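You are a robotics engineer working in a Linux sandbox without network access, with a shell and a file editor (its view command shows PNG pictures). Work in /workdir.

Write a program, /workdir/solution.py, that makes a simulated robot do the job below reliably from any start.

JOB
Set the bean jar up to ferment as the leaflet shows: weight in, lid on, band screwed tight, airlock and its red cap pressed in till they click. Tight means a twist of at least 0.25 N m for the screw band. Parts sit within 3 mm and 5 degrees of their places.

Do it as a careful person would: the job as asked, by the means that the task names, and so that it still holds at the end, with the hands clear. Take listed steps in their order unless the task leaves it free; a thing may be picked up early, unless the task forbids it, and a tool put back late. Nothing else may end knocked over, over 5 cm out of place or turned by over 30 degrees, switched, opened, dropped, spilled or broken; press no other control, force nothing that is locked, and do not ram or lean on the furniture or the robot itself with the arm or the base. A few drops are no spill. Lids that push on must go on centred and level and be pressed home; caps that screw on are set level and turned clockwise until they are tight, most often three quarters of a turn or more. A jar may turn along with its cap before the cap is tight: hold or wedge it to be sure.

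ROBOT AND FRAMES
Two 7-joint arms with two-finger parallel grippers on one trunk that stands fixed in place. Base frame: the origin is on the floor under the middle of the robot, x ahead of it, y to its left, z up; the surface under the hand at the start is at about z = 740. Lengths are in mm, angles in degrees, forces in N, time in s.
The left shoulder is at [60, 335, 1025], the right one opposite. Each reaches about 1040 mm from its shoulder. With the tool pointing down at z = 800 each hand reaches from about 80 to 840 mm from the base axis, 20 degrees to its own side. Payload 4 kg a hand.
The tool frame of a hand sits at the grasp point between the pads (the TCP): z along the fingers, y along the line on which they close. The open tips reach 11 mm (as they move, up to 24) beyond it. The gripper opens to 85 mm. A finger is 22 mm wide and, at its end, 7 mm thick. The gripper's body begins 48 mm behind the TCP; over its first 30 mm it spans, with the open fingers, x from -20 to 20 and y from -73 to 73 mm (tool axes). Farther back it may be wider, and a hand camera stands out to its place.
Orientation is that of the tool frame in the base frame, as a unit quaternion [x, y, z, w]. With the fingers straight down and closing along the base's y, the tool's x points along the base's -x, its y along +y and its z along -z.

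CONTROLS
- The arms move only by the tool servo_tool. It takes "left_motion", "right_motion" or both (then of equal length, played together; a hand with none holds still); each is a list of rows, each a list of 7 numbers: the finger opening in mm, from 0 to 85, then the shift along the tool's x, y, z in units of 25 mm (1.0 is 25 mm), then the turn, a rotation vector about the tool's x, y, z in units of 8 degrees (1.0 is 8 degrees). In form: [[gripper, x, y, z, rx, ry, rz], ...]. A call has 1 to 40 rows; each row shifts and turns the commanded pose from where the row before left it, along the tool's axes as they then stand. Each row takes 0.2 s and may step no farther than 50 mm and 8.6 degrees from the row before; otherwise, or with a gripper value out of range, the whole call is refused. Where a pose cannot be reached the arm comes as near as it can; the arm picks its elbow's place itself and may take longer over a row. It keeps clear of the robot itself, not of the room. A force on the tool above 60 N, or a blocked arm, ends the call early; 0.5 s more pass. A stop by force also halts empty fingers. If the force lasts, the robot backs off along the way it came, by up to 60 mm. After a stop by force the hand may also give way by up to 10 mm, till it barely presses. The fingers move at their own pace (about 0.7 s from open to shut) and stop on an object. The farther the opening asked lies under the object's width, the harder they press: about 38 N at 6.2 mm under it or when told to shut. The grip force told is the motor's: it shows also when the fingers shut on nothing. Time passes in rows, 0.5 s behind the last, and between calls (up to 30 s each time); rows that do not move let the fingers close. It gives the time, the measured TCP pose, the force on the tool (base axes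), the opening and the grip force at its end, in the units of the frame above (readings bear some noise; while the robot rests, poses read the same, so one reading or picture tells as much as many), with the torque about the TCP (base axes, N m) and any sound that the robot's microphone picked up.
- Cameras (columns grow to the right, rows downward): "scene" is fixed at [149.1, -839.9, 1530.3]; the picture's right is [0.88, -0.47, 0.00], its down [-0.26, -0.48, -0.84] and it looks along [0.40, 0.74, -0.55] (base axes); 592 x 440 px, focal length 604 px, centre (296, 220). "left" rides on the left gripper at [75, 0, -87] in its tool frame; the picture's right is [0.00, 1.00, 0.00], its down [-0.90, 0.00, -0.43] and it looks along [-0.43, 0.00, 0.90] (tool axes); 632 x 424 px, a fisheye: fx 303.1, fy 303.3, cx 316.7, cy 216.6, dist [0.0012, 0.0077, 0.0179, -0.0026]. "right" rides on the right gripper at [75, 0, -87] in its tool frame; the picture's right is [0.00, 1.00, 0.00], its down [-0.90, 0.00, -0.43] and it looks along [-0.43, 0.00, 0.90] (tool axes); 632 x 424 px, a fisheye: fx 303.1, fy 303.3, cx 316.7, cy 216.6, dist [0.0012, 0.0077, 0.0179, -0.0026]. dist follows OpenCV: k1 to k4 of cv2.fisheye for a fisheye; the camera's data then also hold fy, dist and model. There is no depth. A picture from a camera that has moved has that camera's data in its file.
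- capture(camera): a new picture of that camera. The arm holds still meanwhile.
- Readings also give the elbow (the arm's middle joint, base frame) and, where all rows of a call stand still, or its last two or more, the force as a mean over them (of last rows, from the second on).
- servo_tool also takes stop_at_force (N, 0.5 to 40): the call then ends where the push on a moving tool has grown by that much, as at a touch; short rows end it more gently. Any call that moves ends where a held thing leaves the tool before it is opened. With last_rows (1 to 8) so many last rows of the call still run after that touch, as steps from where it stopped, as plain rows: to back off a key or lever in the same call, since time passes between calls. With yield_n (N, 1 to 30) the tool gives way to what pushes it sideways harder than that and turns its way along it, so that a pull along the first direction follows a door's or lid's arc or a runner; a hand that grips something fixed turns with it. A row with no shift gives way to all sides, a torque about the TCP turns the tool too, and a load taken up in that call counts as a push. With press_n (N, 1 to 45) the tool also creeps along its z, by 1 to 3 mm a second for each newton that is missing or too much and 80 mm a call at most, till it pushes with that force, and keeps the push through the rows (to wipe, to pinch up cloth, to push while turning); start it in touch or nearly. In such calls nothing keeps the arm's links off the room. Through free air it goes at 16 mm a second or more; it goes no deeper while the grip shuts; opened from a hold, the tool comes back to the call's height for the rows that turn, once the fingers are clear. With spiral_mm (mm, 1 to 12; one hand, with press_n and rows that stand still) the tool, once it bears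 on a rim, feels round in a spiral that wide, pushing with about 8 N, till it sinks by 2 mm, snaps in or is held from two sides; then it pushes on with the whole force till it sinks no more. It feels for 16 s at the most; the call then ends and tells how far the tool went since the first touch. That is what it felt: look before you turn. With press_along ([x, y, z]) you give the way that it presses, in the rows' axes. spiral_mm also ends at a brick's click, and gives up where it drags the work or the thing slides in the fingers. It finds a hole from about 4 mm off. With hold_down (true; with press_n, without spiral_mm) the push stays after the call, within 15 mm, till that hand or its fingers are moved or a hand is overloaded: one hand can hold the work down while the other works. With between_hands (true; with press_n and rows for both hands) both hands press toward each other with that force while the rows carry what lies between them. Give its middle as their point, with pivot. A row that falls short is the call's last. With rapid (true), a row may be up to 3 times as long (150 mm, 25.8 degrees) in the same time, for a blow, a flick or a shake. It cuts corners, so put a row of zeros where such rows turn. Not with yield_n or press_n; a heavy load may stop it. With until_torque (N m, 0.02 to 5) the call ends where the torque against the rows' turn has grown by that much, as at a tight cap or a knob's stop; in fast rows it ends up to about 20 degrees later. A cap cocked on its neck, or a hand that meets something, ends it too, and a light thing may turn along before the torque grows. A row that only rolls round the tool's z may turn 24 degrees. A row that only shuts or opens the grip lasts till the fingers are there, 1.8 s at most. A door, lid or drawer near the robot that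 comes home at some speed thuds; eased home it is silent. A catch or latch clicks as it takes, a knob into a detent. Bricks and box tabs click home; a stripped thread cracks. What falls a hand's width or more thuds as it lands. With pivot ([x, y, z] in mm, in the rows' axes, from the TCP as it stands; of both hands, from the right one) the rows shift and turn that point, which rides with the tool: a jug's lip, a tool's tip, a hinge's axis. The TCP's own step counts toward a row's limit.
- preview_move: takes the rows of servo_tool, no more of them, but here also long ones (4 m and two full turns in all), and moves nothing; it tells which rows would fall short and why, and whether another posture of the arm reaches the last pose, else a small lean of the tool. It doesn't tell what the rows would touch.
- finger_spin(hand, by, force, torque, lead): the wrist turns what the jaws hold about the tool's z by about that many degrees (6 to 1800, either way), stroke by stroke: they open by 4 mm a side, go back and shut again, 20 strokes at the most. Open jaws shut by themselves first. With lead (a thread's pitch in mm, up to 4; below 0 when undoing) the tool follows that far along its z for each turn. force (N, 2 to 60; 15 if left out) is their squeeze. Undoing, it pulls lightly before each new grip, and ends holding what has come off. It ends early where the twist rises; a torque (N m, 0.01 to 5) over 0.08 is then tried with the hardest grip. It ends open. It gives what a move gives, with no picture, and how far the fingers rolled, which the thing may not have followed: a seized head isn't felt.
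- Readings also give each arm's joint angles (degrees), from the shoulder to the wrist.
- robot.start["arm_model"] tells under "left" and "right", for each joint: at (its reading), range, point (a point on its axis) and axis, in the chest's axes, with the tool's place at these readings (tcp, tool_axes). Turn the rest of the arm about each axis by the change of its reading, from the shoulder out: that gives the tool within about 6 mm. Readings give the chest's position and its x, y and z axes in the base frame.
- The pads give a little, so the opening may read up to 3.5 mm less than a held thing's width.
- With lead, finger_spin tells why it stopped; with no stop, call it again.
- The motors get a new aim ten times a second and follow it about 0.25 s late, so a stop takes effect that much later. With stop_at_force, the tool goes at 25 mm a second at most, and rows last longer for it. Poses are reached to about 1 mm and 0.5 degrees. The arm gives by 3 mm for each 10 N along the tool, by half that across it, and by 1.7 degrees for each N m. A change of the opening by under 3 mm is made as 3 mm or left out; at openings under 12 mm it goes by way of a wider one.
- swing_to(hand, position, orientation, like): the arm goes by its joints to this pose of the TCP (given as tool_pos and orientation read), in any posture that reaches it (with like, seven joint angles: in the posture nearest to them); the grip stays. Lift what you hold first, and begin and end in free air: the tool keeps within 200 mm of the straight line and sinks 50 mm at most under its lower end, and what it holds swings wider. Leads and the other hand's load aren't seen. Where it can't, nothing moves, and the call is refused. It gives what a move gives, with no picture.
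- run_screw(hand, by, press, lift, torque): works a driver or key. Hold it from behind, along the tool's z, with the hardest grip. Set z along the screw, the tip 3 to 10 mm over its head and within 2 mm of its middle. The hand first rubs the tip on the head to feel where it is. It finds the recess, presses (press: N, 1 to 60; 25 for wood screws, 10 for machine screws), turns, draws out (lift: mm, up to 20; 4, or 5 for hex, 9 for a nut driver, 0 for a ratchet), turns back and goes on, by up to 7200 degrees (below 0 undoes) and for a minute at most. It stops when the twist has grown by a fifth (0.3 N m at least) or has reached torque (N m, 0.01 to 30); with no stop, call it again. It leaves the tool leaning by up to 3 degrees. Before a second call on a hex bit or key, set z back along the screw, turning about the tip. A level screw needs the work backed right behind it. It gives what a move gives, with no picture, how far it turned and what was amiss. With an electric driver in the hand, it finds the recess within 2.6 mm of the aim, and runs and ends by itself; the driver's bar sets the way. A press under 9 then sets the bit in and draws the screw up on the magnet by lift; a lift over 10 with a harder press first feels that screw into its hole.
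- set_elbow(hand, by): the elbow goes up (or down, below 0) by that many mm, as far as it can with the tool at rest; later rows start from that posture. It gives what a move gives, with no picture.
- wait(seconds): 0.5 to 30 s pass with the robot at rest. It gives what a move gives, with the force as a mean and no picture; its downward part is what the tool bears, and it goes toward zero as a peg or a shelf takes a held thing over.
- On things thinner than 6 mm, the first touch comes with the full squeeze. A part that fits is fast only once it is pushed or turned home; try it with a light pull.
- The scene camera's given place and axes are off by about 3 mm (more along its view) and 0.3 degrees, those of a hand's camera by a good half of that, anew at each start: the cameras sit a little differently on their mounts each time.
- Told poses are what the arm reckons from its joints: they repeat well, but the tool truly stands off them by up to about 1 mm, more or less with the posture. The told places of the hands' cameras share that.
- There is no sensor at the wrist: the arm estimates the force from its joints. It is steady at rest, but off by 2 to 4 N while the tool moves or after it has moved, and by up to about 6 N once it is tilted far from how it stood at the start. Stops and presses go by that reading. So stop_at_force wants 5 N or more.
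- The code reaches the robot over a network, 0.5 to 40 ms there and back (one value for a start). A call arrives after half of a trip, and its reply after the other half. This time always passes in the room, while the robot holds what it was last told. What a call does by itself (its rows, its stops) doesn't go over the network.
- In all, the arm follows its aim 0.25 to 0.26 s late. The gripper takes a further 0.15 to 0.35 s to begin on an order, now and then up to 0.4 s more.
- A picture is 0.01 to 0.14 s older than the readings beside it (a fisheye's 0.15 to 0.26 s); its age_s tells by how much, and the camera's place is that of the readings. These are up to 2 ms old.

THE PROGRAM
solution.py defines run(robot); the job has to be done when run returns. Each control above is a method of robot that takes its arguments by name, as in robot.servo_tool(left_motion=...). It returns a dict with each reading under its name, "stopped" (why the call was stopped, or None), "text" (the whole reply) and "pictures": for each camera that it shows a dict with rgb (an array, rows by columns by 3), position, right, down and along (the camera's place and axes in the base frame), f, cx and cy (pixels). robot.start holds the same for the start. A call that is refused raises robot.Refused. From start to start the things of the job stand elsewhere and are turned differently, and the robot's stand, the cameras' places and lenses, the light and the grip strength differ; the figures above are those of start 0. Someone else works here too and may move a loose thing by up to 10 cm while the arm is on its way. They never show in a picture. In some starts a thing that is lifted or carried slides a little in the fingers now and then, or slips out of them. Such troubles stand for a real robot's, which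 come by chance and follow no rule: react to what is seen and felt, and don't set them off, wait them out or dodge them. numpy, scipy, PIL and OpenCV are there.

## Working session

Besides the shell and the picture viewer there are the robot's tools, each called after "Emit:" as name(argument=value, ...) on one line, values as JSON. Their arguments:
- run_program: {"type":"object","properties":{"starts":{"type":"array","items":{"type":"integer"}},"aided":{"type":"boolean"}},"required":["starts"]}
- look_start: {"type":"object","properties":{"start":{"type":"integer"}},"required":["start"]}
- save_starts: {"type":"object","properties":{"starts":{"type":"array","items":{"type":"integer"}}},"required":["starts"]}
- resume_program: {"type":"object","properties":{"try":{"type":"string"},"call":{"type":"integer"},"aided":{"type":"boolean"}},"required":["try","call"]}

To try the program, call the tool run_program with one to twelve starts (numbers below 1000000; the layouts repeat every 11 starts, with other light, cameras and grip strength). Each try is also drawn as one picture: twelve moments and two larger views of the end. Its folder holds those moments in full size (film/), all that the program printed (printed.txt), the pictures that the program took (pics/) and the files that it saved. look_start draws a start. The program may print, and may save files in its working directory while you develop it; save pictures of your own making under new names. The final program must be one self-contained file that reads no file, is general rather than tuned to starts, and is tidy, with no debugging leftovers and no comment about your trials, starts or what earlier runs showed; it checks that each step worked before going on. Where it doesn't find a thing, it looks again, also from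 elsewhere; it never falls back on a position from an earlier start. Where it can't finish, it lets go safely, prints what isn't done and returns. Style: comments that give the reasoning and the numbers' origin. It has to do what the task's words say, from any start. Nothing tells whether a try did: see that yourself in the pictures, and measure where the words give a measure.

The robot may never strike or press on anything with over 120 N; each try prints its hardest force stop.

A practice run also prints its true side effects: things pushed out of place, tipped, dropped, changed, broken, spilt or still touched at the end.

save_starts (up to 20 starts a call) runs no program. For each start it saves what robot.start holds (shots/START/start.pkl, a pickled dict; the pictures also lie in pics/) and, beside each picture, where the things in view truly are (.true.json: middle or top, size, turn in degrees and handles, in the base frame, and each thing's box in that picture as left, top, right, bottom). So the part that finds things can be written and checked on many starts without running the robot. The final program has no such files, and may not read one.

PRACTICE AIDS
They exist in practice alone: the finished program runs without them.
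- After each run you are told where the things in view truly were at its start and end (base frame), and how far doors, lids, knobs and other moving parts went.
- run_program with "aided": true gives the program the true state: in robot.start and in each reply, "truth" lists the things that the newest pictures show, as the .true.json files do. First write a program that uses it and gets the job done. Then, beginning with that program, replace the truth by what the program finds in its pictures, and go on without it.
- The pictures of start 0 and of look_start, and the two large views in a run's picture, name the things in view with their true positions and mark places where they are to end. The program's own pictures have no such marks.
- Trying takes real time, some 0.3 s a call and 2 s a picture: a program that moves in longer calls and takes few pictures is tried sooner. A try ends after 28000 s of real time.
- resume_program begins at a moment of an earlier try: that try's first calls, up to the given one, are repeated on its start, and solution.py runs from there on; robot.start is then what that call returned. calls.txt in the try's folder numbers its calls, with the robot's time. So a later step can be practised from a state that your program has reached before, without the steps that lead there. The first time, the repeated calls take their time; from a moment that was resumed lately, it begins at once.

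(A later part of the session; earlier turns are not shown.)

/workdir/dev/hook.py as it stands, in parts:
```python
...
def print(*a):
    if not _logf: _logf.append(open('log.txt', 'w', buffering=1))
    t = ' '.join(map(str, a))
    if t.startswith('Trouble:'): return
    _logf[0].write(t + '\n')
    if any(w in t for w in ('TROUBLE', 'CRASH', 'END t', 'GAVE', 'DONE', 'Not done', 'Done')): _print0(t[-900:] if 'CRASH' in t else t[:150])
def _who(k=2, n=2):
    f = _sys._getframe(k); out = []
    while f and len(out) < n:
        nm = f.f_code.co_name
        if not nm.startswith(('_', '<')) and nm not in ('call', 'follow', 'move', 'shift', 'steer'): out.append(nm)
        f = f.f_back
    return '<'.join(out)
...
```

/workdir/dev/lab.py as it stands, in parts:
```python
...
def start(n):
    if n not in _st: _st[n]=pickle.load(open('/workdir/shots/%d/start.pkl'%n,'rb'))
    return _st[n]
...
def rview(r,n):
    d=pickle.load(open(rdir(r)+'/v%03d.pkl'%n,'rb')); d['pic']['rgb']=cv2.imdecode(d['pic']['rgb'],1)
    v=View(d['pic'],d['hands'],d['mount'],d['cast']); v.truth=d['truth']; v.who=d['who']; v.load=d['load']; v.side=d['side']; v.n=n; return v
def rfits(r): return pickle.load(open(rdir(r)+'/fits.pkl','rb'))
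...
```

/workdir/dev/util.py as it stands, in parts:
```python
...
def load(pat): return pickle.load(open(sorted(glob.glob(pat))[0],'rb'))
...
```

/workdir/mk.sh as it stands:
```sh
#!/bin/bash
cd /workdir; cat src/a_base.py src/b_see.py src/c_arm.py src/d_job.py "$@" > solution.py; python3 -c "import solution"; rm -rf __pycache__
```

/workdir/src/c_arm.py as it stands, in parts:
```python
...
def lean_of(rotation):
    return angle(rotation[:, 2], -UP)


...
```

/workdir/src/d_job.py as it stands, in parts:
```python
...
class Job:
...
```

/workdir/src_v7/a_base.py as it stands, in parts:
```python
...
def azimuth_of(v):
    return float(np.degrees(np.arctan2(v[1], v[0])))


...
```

```bash
cd /workdir && python3 - <<'E'
import pickle
cases={1017:('AIRLOCK',1),1018:('AIRLOCK',99),1019:('LID',1),1020:('WEIGHT',1),1021:('BAND',1),1022:('CAP',1)}
D={tuple(round(float(x)) for x in pickle.load(open('shots/%d/start.pkl'%s,'rb'))['left_tool_pos']):c for s,c in cases.items()}
open('dev/blind.py','w').write('''

# ======== provocation: the seat check sees nothing
_CASES = %r
_B = dict(shape=None, left=0, on=False)
_fit1, _check1, _run1 = fit, Job.check_seat, run
def fit(shape, *a, **k):
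    f = _fit1(shape, *a, **k)
    return f._replace(support=0.05) if _B['on'] and shape is _B['shape'] and 'check_seat' in _who(n=1) else f
def _check(self, arm, shape, fastened):
    _B['on'] = shape is _B['shape'] and _B['left'] > 0 and not fastened
    _B['left'] -= _B['on']
    try: return _check1(self, arm, shape, fastened)
    finally: _B['on'] = False
Job.check_seat = _check
def run(robot):
    for key, (name, n) in _CASES.items():
        if np.abs(np.array(key) - robot.start['left_tool_pos']).max() < 2: _B.update(shape=globals()[name], left=n); print('DONE blind', name, n)
    _run1(robot)
''' % D)
E
sed -i "s/'check_seat' in _who(n=1)/'check_seat' in _who(n=2)/" dev/blind.py; ./mk.sh dev/hook.py dev/blind.py
```

```text
(no output)
```

Emit:
run_program(starts=[1016,1017,1018,1019,1020,1021,1022])

```text
start 1016: the program ran to its end; ended at 534 s after 354 calls; force stops 0; side effects: none; picture: runs/061_start1016/film.png
truly, at the start (base frame, mm): bean jar middle [661.0, -13.0, 807.0], turned -105.0 degrees; pickle weight middle [766.0, 251.0, 761.0], turned 171.0 degrees; vented lid middle [582.0, 176.0, 759.0], turned 99.0 degrees; screw band middle [727.0, 125.0, 757.0], turned 172.0 degrees; airlock middle [710.0, -279.0, 764.0], turned 137.0 degrees; airlock cap middle [793.0, -138.0, 752.0], turned -126.0 degrees; pale green board middle [680.0, 164.0, 744.0], turned -79.0 degrees; pale green peg board middle [676.0, -231.0, 754.0], turned -96.0 degrees
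truly, at the end (base frame, mm): bean jar middle [659.0, -12.0, 807.0], turned -103.0 degrees; pickle weight middle [659.0, -12.0, 855.0], turned 163.0 degrees; vented lid middle [659.0, -12.0, 880.0], turned 96.0 degrees; screw band middle [659.0, -12.0, 871.0], turned -14.0 degrees; airlock middle [659.0, -12.0, 920.0], turned -110.0 degrees; airlock cap middle [659.0, -12.0, 964.0], turned 125.0 degrees; pale green peg board middle [676.0, -231.0, 754.0], turned -96.0 degrees; pale green board middle [680.0, 164.0, 744.0], turned -79.0 degrees
Done: the jar is set up to ferment.
END t 534 calls 354 pics 72

start 1017: the program ran to its end; ended at 672 s after 448 calls; force stops 0; side effects: none; picture: runs/061_start1017/film.png
truly, at the start (base frame, mm): bean jar middle [710.0, -114.0, 807.0], turned -80.0 degrees; pickle weight middle [864.0, 28.0, 759.0], turned -165.0 degrees; vented lid middle [710.0, 179.0, 759.0], turned 178.0 degrees; screw band middle [682.0, 24.0, 757.0], turned -164.0 degrees; airlock middle [711.0, -376.0, 764.0], turned 42.0 degrees; airlock cap middle [781.0, -325.0, 755.0], turned 180.0 degrees
truly, at the end (base frame, mm): bean jar middle [709.0, -114.0, 807.0], turned -80.0 degrees; pickle weight middle [709.0, -113.0, 855.0], turned -106.0 degrees; vented lid middle [708.0, -114.0, 880.0], turned 178.0 degrees; screw band middle [709.0, -114.0, 871.0], turned 21.0 degrees; airlock middle [708.0, -114.0, 920.0], turned -110.0 degrees; airlock cap middle [709.0, -113.0, 964.0], turned 180.0 degrees; pale green peg board middle [742.0, -282.0, 754.0], turned -89.0 degrees; pale green board middle [746.0, 110.0, 744.0], turned -90.0 degrees
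DONE blind AIRLOCK 1
 416.4 #263 TROUBLE check_seat<stack: the airlock does not sit on the jar as it should
 494.6 #314 TROUBLE close_views<look_closely: the right hand cannot get a close look
 494.6 #314 TROUBLE locate<grasp: the airlock is not made out anywhere
Done: the jar is set up to ferment.
END t 672 calls 448 pics 96

start 1018: the program ran to its end; ended at 489 s after 329 calls; force stops 0; side effects: none; picture: runs/061_start1018/film.png
truly, at the start (base frame, mm): bean jar middle [660.0, -59.0, 807.0], turned -81.0 degrees; pickle weight middle [616.0, 89.0, 761.0], turned -116.0 degrees; vented lid middle [758.0, 255.0, 759.0], turned 121.0 degrees; screw band middle [604.0, 188.0, 757.0], turned -15.0 degrees; airlock middle [646.0, -342.0, 764.0], turned 5.0 degrees; airlock cap middle [607.0, -228.0, 755.0], turned 135.0 degrees; pale green peg board middle [696.0, -240.0, 754.0], turned -90.0 degrees; pale green board middle [689.0, 171.0, 744.0], turned -93.0 degrees
truly, at the end (base frame, mm): bean jar middle [661.0, -58.0, 807.0], turned -81.0 degrees; pickle weight middle [661.0, -58.0, 855.0], turned -120.0 degrees; vented lid middle [660.0, -57.0, 880.0], turned 126.0 degrees; screw band middle [661.0, -58.0, 871.0], turned 161.0 degrees; airlock middle [660.0, -57.0, 920.0], turned -98.0 degrees; airlock cap middle [660.0, -57.0, 964.0], turned 148.0 degrees; pale green peg board middle [696.0, -240.0, 754.0], turned -90.0 degrees; pale green board middle [689.0, 171.0, 744.0], turned -93.0 degrees
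DONE blind AIRLOCK 99
Done: the jar is set up to ferment.
END t 489 calls 329 pics 67

start 1019: the program ran to its end; ended at 670 s after 439 calls; force stops 0; side effects: none; picture: runs/061_start1019/film.png
truly, at the start (base frame, mm): bean jar middle [711.0, 39.0, 807.0], turned -110.0 degrees; pickle weight middle [845.0, 106.0, 758.0], turned -99.0 degrees; vented lid middle [707.0, 261.0, 759.0], turned 72.0 degrees; screw band middle [655.0, 170.0, 757.0], turned -171.0 degrees; airlock middle [706.0, -254.0, 764.0], turned 56.0 degrees; airlock cap middle [625.0, -151.0, 753.0], turned -80.0 degrees
truly, at the end (base frame, mm): bean jar middle [710.0, 40.0, 807.0], turned -109.0 degrees; pickle weight middle [711.0, 39.0, 855.0], turned -170.0 degrees; vented lid middle [711.0, 40.0, 880.0], turned 35.0 degrees; screw band middle [710.0, 40.0, 871.0], turned 4.0 degrees; airlock middle [711.0, 40.0, 921.0], turned -101.0 degrees; airlock cap middle [711.0, 41.0, 964.0], turned -80.0 degrees; pale green board middle [727.0, 203.0, 744.0], turned -86.0 degrees; pale green peg board middle [746.0, -190.0, 754.0], turned -90.0 degrees
DONE blind LID 1
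 207.4 #148 TROUBLE check_seat<stack: the lid does not sit on the jar as it should
 269.8 #191 TROUBLE close_views<look_closely: the left hand cannot get a close look
 269.8 #191 TROUBLE locate<grasp: the lid is not made out anywhere
Done: the jar is set up to ferment.
END t 670 calls 439 pics 96

start 1020: the program ran to its end; ended at 607 s after 404 calls; force stops 0; side effects: none; picture: runs/061_start1020/film.png
truly, at the start (base frame, mm): bean jar middle [677.0, -80.0, 807.0], turned -83.0 degrees; pickle weight middle [707.0, 84.0, 761.0], turned 102.0 degrees; vented lid middle [785.0, 209.0, 759.0], turned 65.0 degrees; screw band middle [583.0, 75.0, 755.0], turned -46.0 degrees; airlock middle [651.0, -363.0, 764.0], turned -16.0 degrees; airlock cap middle [713.0, -303.0, 755.0], turned -138.0 degrees; pale green peg board middle [689.0, -265.0, 754.0], turned -96.0 degrees
truly, at the end (base frame, mm): bean jar middle [677.0, -80.0, 807.0], turned -83.0 degrees; pickle weight middle [678.0, -79.0, 855.0], turned 102.0 degrees; vented lid middle [677.0, -79.0, 880.0], turned 55.0 degrees; screw band middle [677.0, -80.0, 871.0], turned 109.0 degrees; airlock middle [677.0, -79.0, 921.0], turned -99.0 degrees; airlock cap middle [678.0, -79.0, 964.0], turned -147.0 degrees; pale green peg board middle [689.0, -265.0, 754.0], turned -96.0 degrees; pale green board middle [698.0, 146.0, 744.0], turned -91.0 degrees
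DONE blind WEIGHT 1
 128.8 #93 TROUBLE check_seat<stack: the weight does not sit on the jar as it should
 163.7 #118 TROUBLE locate<grasp: the weight is not made out anywhere
Done: the jar is set up to ferment.
END t 607 calls 404 pics 85

start 1021: the program ran to its end; ended at 615 s after 412 calls; force stops 0; side effects: none; picture: runs/061_start1021/film.png
truly, at the start (base frame, mm): bean jar middle [690.0, -15.0, 807.0], turned -83.0 degrees; pickle weight middle [703.0, 149.0, 761.0], turned -20.0 degrees; vented lid middle [732.0, 269.0, 759.0], turned 105.0 degrees; screw band middle [604.0, 129.0, 757.0], turned -35.0 degrees; airlock middle [575.0, -248.0, 764.0], turned 36.0 degrees; airlock cap middle [662.0, -167.0, 755.0], turned -97.0 degrees; pale green board middle [664.0, 196.0, 744.0], turned -78.0 degrees; pale green peg board middle [681.0, -251.0, 754.0], turned -97.0 degrees
truly, at the end (base frame, mm): bean jar middle [692.0, -14.0, 807.0], turned -83.0 degrees; pickle weight middle [693.0, -15.0, 855.0], turned -20.0 degrees; vented lid middle [692.0, -14.0, 880.0], turned 85.0 degrees; screw band middle [692.0, -14.0, 871.0], turned 139.0 degrees; airlock middle [692.0, -14.0, 920.0], turned -112.0 degrees; airlock cap middle [692.0, -14.0, 964.0], turned -117.0 degrees; pale green board middle [664.0, 196.0, 744.0], turned -78.0 degrees; pale green peg board middle [681.0, -251.0, 754.0], turned -97.0 degrees
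DONE blind BAND 1
 217.4 #159 TROUBLE check_seat<stack: the screw band does not sit on the jar as it should
 257.2 #190 TROUBLE close_views<look_closely: the left hand cannot get a close look
 265.2 #196 TROUBLE locate<grasp: the screw band is not made out anywhere
Done: the jar is set up to ferment.
END t 615 calls 412 pics 89

start 1022: the program ran to its end; ended at 983 s after 681 calls; force stops 0; side effects: none; picture: runs/061_start1022/film.png
truly, at the start (base frame, mm): bean jar middle [723.0, -169.0, 807.0], turned -66.0 degrees; pickle weight middle [623.0, 40.0, 758.0], turned 5.0 degrees; vented lid middle [740.0, 145.0, 759.0], turned -100.0 degrees; screw band middle [765.0, -12.0, 757.0], turned -171.0 degrees; airlock middle [716.0, -359.0, 764.0], turned 43.0 degrees; airlock cap middle [695.0, -267.0, 755.0], turned -155.0 degrees
truly, at the end (base frame, mm): bean jar middle [724.0, -167.0, 807.0], turned -65.0 degrees; pickle weight middle [723.0, -167.0, 855.0], turned -25.0 degrees; vented lid middle [724.0, -167.0, 880.0], turned -100.0 degrees; screw band middle [724.0, -167.0, 871.0], turned 19.0 degrees; airlock middle [724.0, -167.0, 920.0], turned -141.0 degrees; airlock cap middle [724.0, -167.0, 964.0], turned -153.0 degrees; pale green peg board middle [743.0, -339.0, 754.0], turned -89.0 degrees
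DONE blind CAP 1
 313.9 #191 TROUBLE travel<travel: the airlock slipped out of the fingers
 356.5 #221 TROUBLE swing<travel: the airlock slipped out of the fingers
 551.5 #368 TROUBLE check_seat<stack: the red cap does not sit on the jar as it should
 667.9 #455 TROUBLE locate<grasp: the red cap is not made out anywhere
 669.4 #456 TROUBLE travel<park: the right hand finds no free way
 779.1 #536 TROUBLE close_views<look_closely: the right hand cannot get a close look
 779.1 #536 TROUBLE locate<grasp: the red cap is not made out anywhere
 780.9 #537 TROUBLE travel<park: the right hand finds no free way
 850.9 #587 TROUBLE close_views<look_closely: the right hand cannot get a close look
 883.8 #611 TROUBLE close_views<look_closely: the right hand cannot get a close look
 883.8 #611 TROUBLE locate<grasp: the red cap is not made out anywhere
Done: the jar is set up to ferment.
END t 983 calls 681 pics 166
```

```bash
cd /workdir && awk '$1>625 && $1<680' runs/061_start1022/log.txt | grep -v " fit" | cut -c1-200 | tail -22; cat dev/tl.py; sed -n '450,460p' runs/061_start1022/calls.txt | cut -c1-260; cd dev; python3 - <<'E'
from lab import *
F=rfits('61.1022')
import os
for n in range(95,112):
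    v=rview('61.1022',n); print(n,v.who,v.hands[0][0].round(),'lean %.0f'%lean_of(v.hands[0][1]),'az %.0f'%azimuth_of(v.hands[0][1][:,0]),'other',v.hands[1][0].round())
E
```

```text
 637.2   find peg     look_closely<locate s 0.62 c [862.5 -340.0 758.0] 
 643.2   find peg     look_closely<locate s 0.66 c [855.0 -282.5 758.0] 
 653.0   find peg     look_closely<locate s 0.71 c [857.5 -372.5 758.0] 
 663.9 #450 r set_elbow mind_elbow<travel pos [538.2 167.4 818.2] F [-0.2 1.3 0.9] w 85.2 J [32, 53, -28, 78, 42, 34, 49] |  |  
 667.9 #455 TROUBLE locate<grasp: the red cap is not made out anywhere
 669.4 #456 TROUBLE travel<park: the right hand finds no free way
# compact view of a log: only the best fit of each multi-hypothesis group.  tl.py run.start t0 t1
import sys,glob,re
a,b=sys.argv[1].split('.'); t0,t1=map(float,sys.argv[2:4]); W=int(sys.argv[4]) if len(sys.argv)>4 else 165
L=open(glob.glob('/workdir/runs/%03d_start%s/log.txt'%(int(a),b))[0]).read().split('\n'); grp=[]; t=0
def flush():
    global grp
    if grp: print(re.sub(r' d \[.*?\]','',max(grp,key=lambda l:float(re.search(r' m (\S+)',l).group(1))))[:W],'(of %d)'%len(grp))
    grp=[]
for l in L:
    try: t=float(l.split()[0])
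    except: pass
    if not t0<=t<=t1 or ' find peg' in l: continue
    if ' fit' in l and 'look_closely<' in l: grp.append(l); continue
    flush(); print(re.sub(r' d \[.*?\]','',l)[:W])
flush()
450 663.9 s set_elbow
451 664.9 s wait
452 664.9 s capture
453 666.9 s servo_tool
454 667.9 s wait
455 668.0 s capture
456 669.4 s servo_tool
457 670.4 s servo_tool
458 671.1 s servo_tool
459 675.5 s servo_tool
460 676.5 s wait
95 close_views<look_closely [ 905. -323.  872.] lean 36 az -3 other [ 439.  280. 1020.]
96 close_views<look_closely [ 900. -433.  872.] lean 36 az -3 other [ 439.  279. 1020.]
97 close_views<look_closely [ 916. -373.  852.] lean 36 az 46 other [ 440.  279. 1020.]
98 close_views<look_closely [ 858. -288.  811.] lean 36 az 46 other [ 440.  279. 1020.]
99 close_views<look_closely [ 918. -289.  853.] lean 36 az -46 other [ 440.  279. 1020.]
100 close_views<look_closely [ 862. -373.  810.] lean 36 az -46 other [ 440.  279. 1020.]
101 close_views<look_closely [538. 167. 818.] lean 24 az 126 other [ 440.  279. 1020.]
102 close_views<look_closely [621. 223. 862.] lean 24 az 126 other [ 440.  279. 1020.]
103 overlook<search [ 601. -169. 1018.] lean 25 az 17 other [ 440.  280. 1020.]
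104 overlook<search [ 462. -170. 1018.] lean 25 az 22 other [ 440.  280. 1020.]
105 overlook<search [ 381. -250. 1019.] lean 25 az 15 other [ 440.  280. 1020.]
106 overlook<search [ 382. -520. 1018.] lean 25 az -30 other [ 440.  280. 1020.]
107 close_views<look_closely [ 912. -356.  859.] lean 36 az 2 other [ 440.  280. 1020.]
108 close_views<look_closely [ 908. -247.  859.] lean 36 az 2 other [ 440.  280. 1020.]
109 close_views<look_closely [ 860. -279.  808.] lean 36 az 47 other [ 440.  280. 1020.]
110 close_views<look_closely [ 918. -363.  852.] lean 36 az 47 other [ 440.  280. 1020.]
111 close_views<look_closely [ 899. -393.  817.] lean 36 az -0 other [ 440.  280. 1020.]
```

```bash
cd /workdir && for r in 039 040 041 042 043 044 045 046 047 060 061; do cat runs/${r}_*/log.txt 2>/dev/null | grep TROUBLE | sed 's/.*TROUBLE //' ; done | sed 's/[0-9.]\+//g' | cut -c1-110 | sort | uniq -c | sort -rn; grep -l "no free way" runs/*/log.txt runs/*/printed.txt; cat runs/053_start116/printed.txt; ls runs/053_start116 | head
```

```text
     49 close_views<look_closely: the right hand cannot get a close look
     45 locate<grasp: the airlock is not made out anywhere
     14 grasp<pick_up: forced
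     10 travel<hover: the red cap slipped out of the fingers
      9 travel<travel: the airlock slipped out of the fingers
      9 plan_grasp<grasp: the right hand cannot get at the airlock
      8 swing<travel: the airlock slipped out of the fingers
      8 close_views<look_closely: the left hand cannot get a close look
      7 locate<grasp: the screw band is not made out anywhere
      6 grasp<pick_up: the weight slipped out of the fingers
      5 travel<hover: the lid slipped out of the fingers
      5 travel<drop: the airlock slipped out of the fingers
      5 close_views<top_views: the left hand cannot get a close look
      5 aim<put_on: the lid no longer lies level in its place
      4 grasp<pick_up: the weight is no longer where it was
      3 travel<hover: the weight slipped out of the fingers
      3 travel<hover: the screw band slipped out of the fingers
      3 press<click_in: the right arm was stopped: stopped in row  (right hand): the held thing left the tool; the com
      3 locate<grasp: the red cap is not made out anywhere
      3 grasp<pick_up: the lid is no longer where it was
      3 grasp<pick_up: the fingers met something on their way to the airlock
      3 grasp<pick_up: the airlock is no longer where it was
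      3 find_jar<recover: the jar is not made out
      3 check_seat<stack: the airlock does not sit on the jar as it should
      2 travel<park: the right hand finds no free way
      2 travel<hover: the airlock slipped out of the fingers
      2 travel<close_views: the right arm did not get where it was sent
      2 travel<click_in: the airlock slipped out of the fingers
      2 tighten<manage: the band has not come tight
      2 take_jar<hold_jar: the jar is no longer where it was
      2 swing<drop: the airlock slipped out of the fingers
      2 put_on<stack: the weight slipped out of the fingers
      2 grasp<pick_up: the screw band is no longer where it was
      2 check_seat<stack: the lid does not sit on the jar as it should
      1 travel<put_down: there is no room for the right hand where it is needed
      1 travel<put_down: the red cap slipped out of the fingers
      1 travel<close_views: the right hand finds no free way
      1 travel<close_views: the left arm did not get where it was sent
      1 put_on<stack: the red cap slipped out of the fingers
      1 put_on<stack: the lid slipped out of the fingers
      1 put_on<stack: the airlock slipped out of the fingers
      1 put_down<pick_up: the weight slipped out of the fingers
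      1 move_jar<hold_jar: the right arm did not get where it was sent
      1 look<pick_up: the weight slipped out of the fingers
      1 look<pick_up: the airlock slipped out of the fingers
      1 locate<grasp: the weight is not made out anywhere
      1 locate<grasp: the lid is not made out anywhere
      1 grasp<pick_up: the red cap slipped out of the fingers
      1 grasp<pick_up: the fingers met something on their way to the screw band
      1 grasp<pick_up: the fingers met something on their way to the lid
      1 grasp<pick_up: the airlock slipped out of the fingers
      1 fingers<recover: the left arm was stopped: stopped in row  (right hand): the held thing left the tool; the com
      1 find_jar<return_jar: the jar is not made out
      1 check_seat<stack: the weight does not sit on the jar as it should
      1 check_seat<stack: the screw band does not sit on the jar as it should
      1 check_seat<stack: the red cap does not sit on the jar as it should
      1 back_off<recover: the right arm did not get where it was sent
      1 aim<put_on: the jar is no longer where it was
runs/045_start7/log.txt
runs/061_start1022/log.txt
runs/061_start1022/printed.txt
Trouble: the right arm did not get where it was sent.
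Done: the jar is set up to ferment.
calls.txt
film
film.png
pics
printed.txt
solution.py
```

```bash
cd /workdir && grep -l "did not get where" runs/0[3-6]*/log.txt; for f in $(grep -l "did not get where" runs/0[4-6]*/log.txt runs/039*/log.txt); do echo == $f; grep -B4 -A3 "did not get where" $f | cut -c1-210; done; awk 'NR<70' runs/053_start116/calls.txt | tr '\n' ';'
```

```text
runs/031_start1/log.txt
runs/031_start2/log.txt
runs/032_start0/log.txt
runs/033_start46/log.txt
runs/035_start55/log.txt
runs/039_start70/log.txt
runs/040_start55/log.txt
runs/045_start8/log.txt
== runs/040_start55/log.txt
  41.5   fit1 jar     sight_jar<take_jar v[4] s 0.77 m 102 c [660.5 -23.8 807.6] d [-0.1 -0.4 0.1] tilt 0.1 err [0.5 0.2 0.6]
  44.5   fit2 jar     sight_jar<take_jar v[5] s 0.72 m 104 c [660.4 -24.0 807.6] d [-0.1 -0.2 0.1] tilt 0.1 err [0.4 -0.0 0.6]
  47.0   fit3 jar     sight_jar<take_jar v[6] s 0.70 m 97 c [661.0 -24.0 807.9] d [0.6 0.1 0.4] tilt 0.1 err [1.0 0.0 0.9]
  49.5   fit4 jar     sight_jar<take_jar v[7] s 0.72 m 116 c [660.6 -24.5 807.6] d [-0.5 -0.6 0.1] tilt 0.1 err [0.6 -0.5 0.6]
  57.3 #33 TROUBLE move_jar<hold_jar: the right arm did not get where it was sent
  59.0   fit5 jar     set_jar_down<release_jar v[8] s 0.50 m 7 c [485.4 -35.2 824.3] d [2.3 5.7 -2.3] tilt 8.9 err [-2.6 2.8 13.3] tt 8
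  78.5   fit6 jar     sight_jar<find_jar v[9, 10] s 0.81 m 152 c [492.9 -39.3 807.7] d [-0.6 -0.7 0.2] tilt 0.1 err [-0.1 0.7 0.7]
  93.0   fit7 jar     sight_jar<take_jar v[11] s 0.70 m 72 c [492.7 -40.3 807.4] d [-0.2 -0.9 -0.1] tilt 0.1 err [-0.3 -0.3 0.4]
== runs/045_start8/log.txt
 255.1   find peg     look_closely<locate s 0.68 c [740.0 -280.0 758.0] 
 255.1   fit18 airlock look_closely<locate v[48, 49] s 0.20 m -140 c [874.2 -164.5 762.6] d [-0.8 3.0 -1.0] tilt 94.9 err [240.2 161.5 -31.4] tt 180
 293.6 #209 TROUBLE close_views<look_closely: the right hand cannot get a close look
 293.6 #209 TROUBLE locate<grasp: the airlock is not made out anywhere
 313.1 #220 TROUBLE travel<close_views: the right arm did not get where it was sent
 317.4 #226 TROUBLE travel<close_views: the right arm did not get where it was sent
 322.8   find peg     look_closely<locate s 1.18 c [732.5 -240.0 758.0] 
 329.2   fit19 airlock look_closely<locate v[65, 66] s 0.75 m 100 c [645.2 -400.0 756.1] d [0.2 -5.0 -7.5] tilt 79.5 err [1.2 0.0 -0.9] tt 80
ROLL low 0 from [576.8 -333.4 844.8] to [645.2 -400.0 756.1] dist 95
--
ROLL low 1 from [649.4 -322.2 856.6] to [845.9 -454.6 755.6] dist 237
 412.2   grasp airlock pos [850.6 -453.3 768.3] cam az 15 lean 18 askew 18 width 32 (0.1 s)
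 419.3   fit32 airlock grasp<pick_up v[82] s 0.60 m 14 c [845.5 -455.0 755.3] d [-0.4 -0.3 -0.3] tilt 89.7 err [0.5 -1.0 -0.7]
 422.1 #307 TROUBLE grasp<pick_up: the fingers met something on their way to the airlock
 424.8 #309 TROUBLE back_off<recover: the right arm did not get where it was sent
 432.3   fit33 airlock look_closely<locate v[83, 84] s 0.73 m 105 c [845.6 -454.3 755.7] d [-2.7 -2.2 -7.9] tilt 88.9 err [0.6 -0.3 -0.3]
 432.3   grasp airlock pos [850.4 -453.1 768.3] cam az 15 lean 18 askew 18 width 32 (0.1 s)
 439.2   fit34 airlock grasp<pick_up v[85] s 0.62 m 15 c [845.5 -454.3 755.5] d [-0.1 -0.0 -0.1] tilt 89.7 err [0.5 -0.3 -0.5]
== runs/039_start70/log.txt
 164.6   fit32 ew band look_closely<locate v[29, 30] s 0.82 m 197 c [727.0 124.7 757.2] d [-0.5 -0.3 0.2] tilt 0.8 err [0.0 -0.3 0.2]
 164.6   grasp screw band pos [727.0 124.7 771.0] cam az -20 lean 0 askew 0 width 62 (0.1 s)
 169.3   fit33 ew band grasp<pick_up v[31] s 0.77 m 77 c [727.1 124.9 756.5] d [0.1 0.2 -0.5] tilt 0.1 err [0.1 -0.1 -0.5]
 172.2 #131 TROUBLE grasp<pick_up: the fingers met something on their way to the screw band
 176.1 #134 TROUBLE travel<close_views: the left arm did not get where it was sent
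 181.6   find peg     look_closely<locate s 0.66 c [707.0 172.2 758.0] 
 181.6   find ew band match<look_closely s 0.94 c [709.5 187.2 757.0] err [-1.5 -0.8 0.0]
 181.6   find airlock match<look_closely s 0.66 c [844.5 84.7 763.6] err [134.5 363.7 -0.4]
1 5.2 s servo_tool;2 6.2 s wait;3 6.2 s capture;4 11.5 s servo_tool;5 12.6 s wait;6 12.6 s capture;7 20.0 s servo_tool;8 21.5 s servo_tool;9 22.5 s wait;10 22.5 s capture;11 23.6 s servo_tool;12 24.6 s wait;13 24.6 s capture;14 25.7 s servo_tool;15 28.2 s servo_tool;16 31.8 s swing_to;17 36.1 s swing_to;18 38.8 s servo_tool;19 39.8 s wait;20 39.8 s capture;21 42.0 s servo_tool;22 43.0 s wait;23 43.0 s capture;24 45.2 s servo_tool;25 46.2 s wait;26 46.2 s capture;27 47.6 s servo_tool;28 48.6 s wait;29 48.6 s capture;30 50.2 s servo_tool;31 52.0 s servo_tool;32 53.1 s servo_tool;33 56.2 s servo_tool;34 57.0 s servo_tool;35 58.0 s wait;36 58.0 s capture;37 60.5 s servo_tool;38 61.8 s servo_tool;39 63.1 s servo_tool;40 63.8 s servo_tool;41 65.0 s servo_tool;42 66.0 s wait;43 66.1 s capture;44 68.1 s servo_tool;45 69.1 s wait;46 69.1 s capture;47 70.5 s servo_tool;48 71.5 s wait;49 71.5 s capture;50 73.0 s servo_tool;51 74.0 s wait;52 74.0 s capture;53 75.4 s servo_tool;54 77.2 s servo_tool;55 78.7 s servo_tool;56 79.7 s wait;57 79.7 s capture;58 81.4 s servo_tool;59 82.4 s wait;60 82.4 s capture;61 84.6 s servo_tool;62 85.6 s wait;63 85.6 s capture;64 86.7 s servo_tool;65 87.7 s wait;66 87.7 s capture;67 90.6 s servo_tool;68 91.6 s servo_tool;69 92.3 s servo_tool;
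```

```bash
cd /workdir && rm -rf src_v8 && cp -r src src_v8 && ./mk.sh && cp solution.py final_v8.py && ./mk.sh dev/hook.py
```

```text
(no output)
```

Emit:
run_program(starts=[116,123,124,125,126,127,128,129,130,131,132,133])

```text
start 116: the program ran to its end; ended at 475 s after 315 calls; force stops 0; side effects: none; picture: runs/062_start116/film.png
truly, at the start (base frame, mm): bean jar middle [660.0, -59.0, 807.0], turned -81.0 degrees; pickle weight middle [616.0, 89.0, 761.0], turned -116.0 degrees; vented lid middle [758.0, 255.0, 759.0], turned 121.0 degrees; screw band middle [604.0, 188.0, 757.0], turned -15.0 degrees; airlock middle [646.0, -342.0, 764.0], turned 5.0 degrees; airlock cap middle [607.0, -228.0, 755.0], turned 135.0 degrees; pale green board middle [689.0, 171.0, 744.0], turned -93.0 degrees
truly, at the end (base frame, mm): bean jar middle [660.0, -58.0, 807.0], turned -82.0 degrees; pickle weight middle [660.0, -59.0, 855.0], turned -118.0 degrees; vented lid middle [659.0, -58.0, 880.0], turned 122.0 degrees; screw band middle [660.0, -58.0, 871.0], turned 161.0 degrees; airlock middle [659.0, -58.0, 920.0], turned -99.0 degrees; airlock cap middle [659.0, -58.0, 964.0], turned 155.0 degrees; pale green peg board middle [696.0, -240.0, 754.0], turned -90.0 degrees; pale green board middle [689.0, 171.0, 744.0], turned -93.0 degrees
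Done: the jar is set up to ferment.
END t 476 calls 315 pics 67

start 123: the program ran to its end; ended at 530 s after 360 calls; force stops 0; side effects: none; picture: runs/062_start123/film.png
truly, at the start (base frame, mm): bean jar middle [729.0, -91.0, 807.0], turned -74.0 degrees; pickle weight middle [770.0, 90.0, 761.0], turned -16.0 degrees; vented lid middle [627.0, 19.0, 756.0], turned -161.0 degrees; screw band middle [669.0, 142.0, 757.0], turned 18.0 degrees; airlock middle [743.0, -195.0, 764.0], turned -109.0 degrees; airlock cap middle [708.0, -350.0, 755.0], turned 172.0 degrees; pale green peg board middle [730.0, -272.0, 754.0], turned -94.0 degrees
truly, at the end (base frame, mm): bean jar middle [729.0, -89.0, 807.0], turned -73.0 degrees; pickle weight middle [729.0, -90.0, 855.0], turned -15.0 degrees; vented lid middle [729.0, -89.0, 880.0], turned 155.0 degrees; screw band middle [729.0, -89.0, 871.0], turned -165.0 degrees; airlock middle [729.0, -89.0, 920.0], turned -101.0 degrees; airlock cap middle [729.0, -89.0, 964.0], turned 171.0 degrees; pale green peg board middle [730.0, -272.0, 754.0], turned -94.0 degrees; pale green board middle [746.0, 110.0, 744.0], turned -90.0 degrees
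 298.8 #184 TROUBLE grasp<pick_up: the airlock is no longer where it was
Done: the jar is set up to ferment.
END t 530 calls 360 pics 74

start 124: the program ran to its end; ended at 504 s after 338 calls; force stops 0; side effects: none; picture: runs/062_start124/film.png
truly, at the start (base frame, mm): bean jar middle [675.0, -85.0, 807.0], turned -100.0 degrees; pickle weight middle [702.0, 56.0, 761.0], turned -118.0 degrees; vented lid middle [761.0, 174.0, 759.0], turned -16.0 degrees; screw band middle [581.0, 15.0, 755.0], turned -164.0 degrees; airlock middle [677.0, -331.0, 764.0], turned 150.0 degrees; airlock cap middle [600.0, -197.0, 755.0], turned 26.0 degrees; pale green peg board middle [647.0, -282.0, 754.0], turned -97.0 degrees
truly, at the end (base frame, mm): bean jar middle [674.0, -83.0, 807.0], turned -100.0 degrees; pickle weight middle [675.0, -83.0, 855.0], turned -119.0 degrees; vented lid middle [674.0, -83.0, 880.0], turned -104.0 degrees; screw band middle [674.0, -83.0, 871.0], turned -16.0 degrees; airlock middle [674.0, -83.0, 920.0], turned -105.0 degrees; airlock cap middle [674.0, -83.0, 964.0], turned 15.0 degrees; pale green peg board middle [647.0, -282.0, 754.0], turned -97.0 degrees; pale green board middle [697.0, 91.0, 744.0], turned -92.0 degrees
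Done: the jar is set up to ferment.
END t 504 calls 338 pics 69

start 125: the program ran to its end; ended at 615 s after 428 calls; force stops 0; side effects: none; picture: runs/062_start125/film.png
truly, at the start (base frame, mm): bean jar middle [661.0, -13.0, 807.0], turned -105.0 degrees; pickle weight middle [766.0, 251.0, 761.0], turned 171.0 degrees; vented lid middle [582.0, 176.0, 759.0], turned 99.0 degrees; screw band middle [727.0, 125.0, 757.0], turned 172.0 degrees; airlock middle [710.0, -279.0, 764.0], turned 137.0 degrees; airlock cap middle [793.0, -138.0, 752.0], turned -126.0 degrees; pale green peg board middle [676.0, -231.0, 754.0], turned -96.0 degrees; pale green board middle [680.0, 164.0, 744.0], turned -79.0 degrees
truly, at the end (base frame, mm): bean jar middle [660.0, -11.0, 807.0], turned -101.0 degrees; pickle weight middle [659.0, -11.0, 855.0], turned 163.0 degrees; vented lid middle [659.0, -11.0, 880.0], turned 93.0 degrees; screw band middle [660.0, -11.0, 871.0], turned -12.0 degrees; airlock middle [660.0, -11.0, 921.0], turned 32.0 degrees; airlock cap middle [660.0, -11.0, 964.0], turned -121.0 degrees; pale green peg board middle [676.0, -231.0, 754.0], turned -96.0 degrees; pale green board middle [680.0, 164.0, 744.0], turned -79.0 degrees
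  96.8 #72 TROUBLE travel<hover: the weight slipped out of the fingers
 344.5 #216 TROUBLE travel<hover: the airlock slipped out of the fingers
 450.4 #296 TROUBLE grasp<pick_up: the red cap slipped out of the fingers
 470.1 #314 TROUBLE grasp<pick_up: the red cap slipped out of the fingers
 494.1 #335 TROUBLE travel<put_down: the red cap slipped out of the fingers
Done: the jar is set up to ferment.
END t 614 calls 428 pics 92

start 126: the program ran to its end; ended at 584 s after 382 calls; force stops 1, the hardest at 60 N; side effects: none; picture: runs/062_start126/film.png
truly, at the start (base frame, mm): bean jar middle [710.0, -114.0, 807.0], turned -80.0 degrees; pickle weight middle [864.0, 28.0, 759.0], turned -165.0 degrees; vented lid middle [710.0, 179.0, 759.0], turned 178.0 degrees; screw band middle [682.0, 24.0, 757.0], turned -164.0 degrees; airlock middle [711.0, -376.0, 764.0], turned 42.0 degrees; airlock cap middle [781.0, -325.0, 755.0], turned 180.0 degrees; pale green peg board middle [742.0, -282.0, 754.0], turned -89.0 degrees
truly, at the end (base frame, mm): bean jar middle [710.0, -112.0, 807.0], turned -80.0 degrees; pickle weight middle [710.0, -112.0, 855.0], turned 103.0 degrees; vented lid middle [710.0, -112.0, 880.0], turned 166.0 degrees; screw band middle [710.0, -112.0, 871.0], turned 21.0 degrees; airlock middle [710.0, -112.0, 921.0], turned -110.0 degrees; airlock cap middle [710.0, -112.0, 964.0], turned 171.0 degrees; pale green peg board middle [742.0, -282.0, 754.0], turned -89.0 degrees; pale green board middle [746.0, 110.0, 744.0], turned -90.0 degrees
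 457.4 #290 TROUBLE grasp<pick_up: the red cap is no longer where it was
Done: the jar is set up to ferment.
END t 584 calls 382 pics 78

start 127: the program ran to its end; ended at 527 s after 358 calls; force stops 0; side effects: none; picture: runs/062_start127/film.png
truly, at the start (base frame, mm): bean jar middle [660.0, -59.0, 807.0], turned -81.0 degrees; pickle weight middle [616.0, 89.0, 761.0], turned -116.0 degrees; vented lid middle [758.0, 255.0, 759.0], turned 121.0 degrees; screw band middle [604.0, 188.0, 757.0], turned -15.0 degrees; airlock middle [647.0, -342.0, 764.0], turned 5.0 degrees; airlock cap middle [607.0, -228.0, 755.0], turned 136.0 degrees
truly, at the end (base frame, mm): bean jar middle [661.0, -56.0, 807.0], turned -81.0 degrees; pickle weight middle [662.0, -55.0, 855.0], turned -116.0 degrees; vented lid middle [661.0, -56.0, 880.0], turned 123.0 degrees; screw band middle [661.0, -56.0, 871.0], turned 163.0 degrees; airlock middle [662.0, -55.0, 921.0], turned -55.0 degrees; airlock cap middle [662.0, -55.0, 964.0], turned 147.0 degrees; pale green peg board middle [696.0, -240.0, 754.0], turned -90.0 degrees; pale green board middle [689.0, 172.0, 744.0], turned -93.0 degrees
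 314.3 #192 TROUBLE travel<travel: the airlock slipped out of the fingers
Done: the jar is set up to ferment.
END t 527 calls 358 pics 74

start 128: the program ran to its end; ended at 546 s after 352 calls; force stops 0; side effects: none; picture: runs/062_start128/film.png
truly, at the start (base frame, mm): bean jar middle [711.0, 39.0, 807.0], turned -110.0 degrees; pickle weight middle [845.0, 106.0, 758.0], turned -99.0 degrees; vented lid middle [707.0, 261.0, 759.0], turned 72.0 degrees; screw band middle [655.0, 170.0, 757.0], turned -171.0 degrees; airlock middle [706.0, -254.0, 764.0], turned 56.0 degrees; airlock cap middle [625.0, -151.0, 753.0], turned -80.0 degrees; pale green board middle [727.0, 203.0, 744.0], turned -86.0 degrees
truly, at the end (base frame, mm): bean jar middle [711.0, 40.0, 807.0], turned -109.0 degrees; pickle weight middle [711.0, 40.0, 855.0], turned -162.0 degrees; vented lid middle [710.0, 39.0, 880.0], turned 53.0 degrees; screw band middle [711.0, 40.0, 871.0], turned 3.0 degrees; airlock middle [711.0, 39.0, 921.0], turned -106.0 degrees; airlock cap middle [711.0, 40.0, 964.0], turned -82.0 degrees; pale green board middle [727.0, 203.0, 744.0], turned -86.0 degrees; pale green peg board middle [746.0, -190.0, 754.0], turned -90.0 degrees
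Done: the jar is set up to ferment.
END t 546 calls 352 pics 72

start 129: the program ran to its end; ended at 528 s after 349 calls; force stops 0; side effects: none; picture: runs/062_start129/film.png
truly, at the start (base frame, mm): bean jar middle [677.0, -80.0, 807.0], turned -83.0 degrees; pickle weight middle [707.0, 84.0, 761.0], turned 102.0 degrees; vented lid middle [785.0, 209.0, 759.0], turned 65.0 degrees; screw band middle [583.0, 75.0, 755.0], turned -46.0 degrees; airlock middle [651.0, -363.0, 764.0], turned -16.0 degrees; airlock cap middle [713.0, -303.0, 755.0], turned -138.0 degrees; pale green board middle [698.0, 146.0, 744.0], turned -91.0 degrees; pale green peg board middle [689.0, -265.0, 754.0], turned -96.0 degrees
truly, at the end (base frame, mm): bean jar middle [679.0, -80.0, 807.0], turned -84.0 degrees; pickle weight middle [680.0, -80.0, 855.0], turned 112.0 degrees; vented lid middle [680.0, -79.0, 880.0], turned 54.0 degrees; screw band middle [679.0, -80.0, 871.0], turned 97.0 degrees; airlock middle [680.0, -79.0, 921.0], turned -99.0 degrees; airlock cap middle [680.0, -79.0, 964.0], turned -138.0 degrees; pale green peg board middle [689.0, -265.0, 754.0], turned -96.0 degrees; pale green board middle [698.0, 146.0, 744.0], turned -91.0 degrees
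Done: the jar is set up to ferment.
END t 528 calls 349 pics 69

start 130: the program ran to its end; ended at 551 s after 371 calls; force stops 0; side effects: none; picture: runs/062_start130/film.png
truly, at the start (base frame, mm): bean jar middle [690.0, -15.0, 807.0], turned -83.0 degrees; pickle weight middle [704.0, 149.0, 761.0], turned -20.0 degrees; vented lid middle [732.0, 269.0, 759.0], turned 105.0 degrees; screw band middle [604.0, 129.0, 757.0], turned -35.0 degrees; airlock middle [575.0, -249.0, 764.0], turned 36.0 degrees; airlock cap middle [662.0, -168.0, 755.0], turned -97.0 degrees; pale green board middle [664.0, 195.0, 744.0], turned -78.0 degrees
truly, at the end (base frame, mm): bean jar middle [691.0, -13.0, 807.0], turned -83.0 degrees; pickle weight middle [691.0, -14.0, 855.0], turned -20.0 degrees; vented lid middle [691.0, -13.0, 880.0], turned 85.0 degrees; screw band middle [691.0, -13.0, 871.0], turned 131.0 degrees; airlock middle [691.0, -13.0, 920.0], turned 109.0 degrees; airlock cap middle [692.0, -13.0, 964.0], turned -116.0 degrees; pale green board middle [664.0, 195.0, 744.0], turned -78.0 degrees; pale green peg board middle [681.0, -252.0, 754.0], turned -97.0 degrees
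 314.0 #195 TROUBLE travel<travel: the airlock slipped out of the fingers
Done: the jar is set up to ferment.
END t 551 calls 371 pics 79

start 131: the program ran to its end; ended at 1239 s after 867 calls; force stops 0; side effects: ferment cap on the floor; picture: runs/062_start131/film.png
truly, at the start (base frame, mm): bean jar middle [723.0, -169.0, 807.0], turned -66.0 degrees; pickle weight middle [623.0, 40.0, 758.0], turned 5.0 degrees; vented lid middle [740.0, 145.0, 759.0], turned -100.0 degrees; screw band middle [765.0, -12.0, 757.0], turned -171.0 degrees; airlock middle [716.0, -359.0, 764.0], turned 43.0 degrees; airlock cap middle [695.0, -267.0, 755.0], turned -155.0 degrees; pale green board middle [744.0, 58.0, 744.0], turned -77.0 degrees
truly, at the end (base frame, mm): bean jar middle [722.0, -169.0, 807.0], turned -65.0 degrees; pickle weight middle [722.0, -169.0, 855.0], turned -1.0 degrees; vented lid middle [722.0, -169.0, 880.0], turned -89.0 degrees; screw band middle [722.0, -169.0, 872.0], turned 19.0 degrees; airlock middle [722.0, -169.0, 920.0], turned 173.0 degrees; airlock cap middle [-235.0, -1840.0, 19.0], turned -98.0 degrees; pale green peg board middle [743.0, -339.0, 754.0], turned -89.0 degrees
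  97.6 #72 TROUBLE travel<hover: the weight slipped out of the fingers
 168.5 #125 TROUBLE travel<hover: the lid slipped out of the fingers
 373.2 #234 TROUBLE travel<hover: the airlock slipped out of the fingers
 419.0 #266 TROUBLE swing<travel: the airlock slipped out of the fingers
 565.2 #377 TROUBLE travel<hover: the red cap slipped out of the fingers
 655.6 #446 TROUBLE locate<grasp: the red cap is not made out anywhere
 740.7 #510 TROUBLE locate<grasp: the red cap is not made out anywhere
 802.8 #556 TROUBLE plan_grasp<grasp: the right hand cannot get at the red cap
 916.4 #638 TROUBLE locate<grasp: the red cap is not made out anywhere
1003.7 #702 TROUBLE locate<grasp: the red cap is not made out anywhere
1049.2 #736 TROUBLE plan_grasp<grasp: the right hand cannot get at the red cap
1165.3 #818 TROUBLE locate<grasp: the red cap is not made out anywhere
Not done: press the red cap on.
END t 1239 calls 867 pics 228

start 132: the program ran to its end; ended at 549 s after 365 calls; force stops 0; side effects: none; picture: runs/062_start132/film.png
truly, at the start (base frame, mm): bean jar middle [660.0, -24.0, 807.0], turned -70.0 degrees; pickle weight middle [619.0, 216.0, 761.0], turned -174.0 degrees; vented lid middle [674.0, 282.0, 759.0], turned 83.0 degrees; screw band middle [584.0, 119.0, 755.0], turned -170.0 degrees; airlock middle [653.0, -143.0, 764.0], turned -107.0 degrees; airlock cap middle [732.0, -229.0, 755.0], turned -171.0 degrees; pale green peg board middle [685.0, -196.0, 754.0], turned -95.0 degrees; pale green board middle [698.0, 182.0, 744.0], turned -99.0 degrees
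truly, at the end (base frame, mm): bean jar middle [660.0, -24.0, 807.0], turned -68.0 degrees; pickle weight middle [660.0, -24.0, 855.0], turned -178.0 degrees; vented lid middle [659.0, -24.0, 880.0], turned 64.0 degrees; screw band middle [660.0, -24.0, 871.0], turned -34.0 degrees; airlock middle [659.0, -24.0, 920.0], turned -108.0 degrees; airlock cap middle [659.0, -24.0, 964.0], turned 159.0 degrees; pale green peg board middle [685.0, -196.0, 754.0], turned -95.0 degrees; pale green board middle [698.0, 182.0, 744.0], turned -99.0 degrees
  97.3 #70 TROUBLE look<pick_up: the weight slipped out of the fingers
 118.4 #87 TROUBLE grasp<pick_up: the weight slipped out of the fingers
Done: the jar is set up to ferment.
END t 549 calls 365 pics 75

start 133: the program ran to its end; ended at 623 s after 423 calls; force stops 0; side effects: none; picture: runs/062_start133/film.png
truly, at the start (base frame, mm): bean jar middle [657.0, -66.0, 807.0], turned -110.0 degrees; pickle weight middle [725.0, 83.0, 761.0], turned -40.0 degrees; vented lid middle [785.0, 191.0, 759.0], turned 16.0 degrees; screw band middle [577.0, 122.0, 757.0], turned 121.0 degrees; airlock middle [648.0, -342.0, 764.0], turned 165.0 degrees; airlock cap middle [740.0, -255.0, 755.0], turned 86.0 degrees; pale green peg board middle [654.0, -258.0, 754.0], turned -102.0 degrees
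truly, at the end (base frame, mm): bean jar middle [655.0, -66.0, 807.0], turned -108.0 degrees; pickle weight middle [656.0, -66.0, 855.0], turned -40.0 degrees; vented lid middle [656.0, -65.0, 880.0], turned 11.0 degrees; screw band middle [655.0, -66.0, 871.0], turned -83.0 degrees; airlock middle [656.0, -65.0, 921.0], turned -101.0 degrees; airlock cap middle [656.0, -65.0, 964.0], turned 59.0 degrees; pale green peg board middle [654.0, -258.0, 754.0], turned -102.0 degrees; pale green board middle [689.0, 114.0, 744.0], turned -93.0 degrees
 144.8 #109 TROUBLE travel<hover: the lid slipped out of the fingers
 476.0 #310 TROUBLE grasp<pick_up: the red cap is no longer where it was
 504.9 #337 TROUBLE travel<hover: the red cap slipped out of the fingers
Done: the jar is set up to ferment.
END t 623 calls 423 pics 92
```

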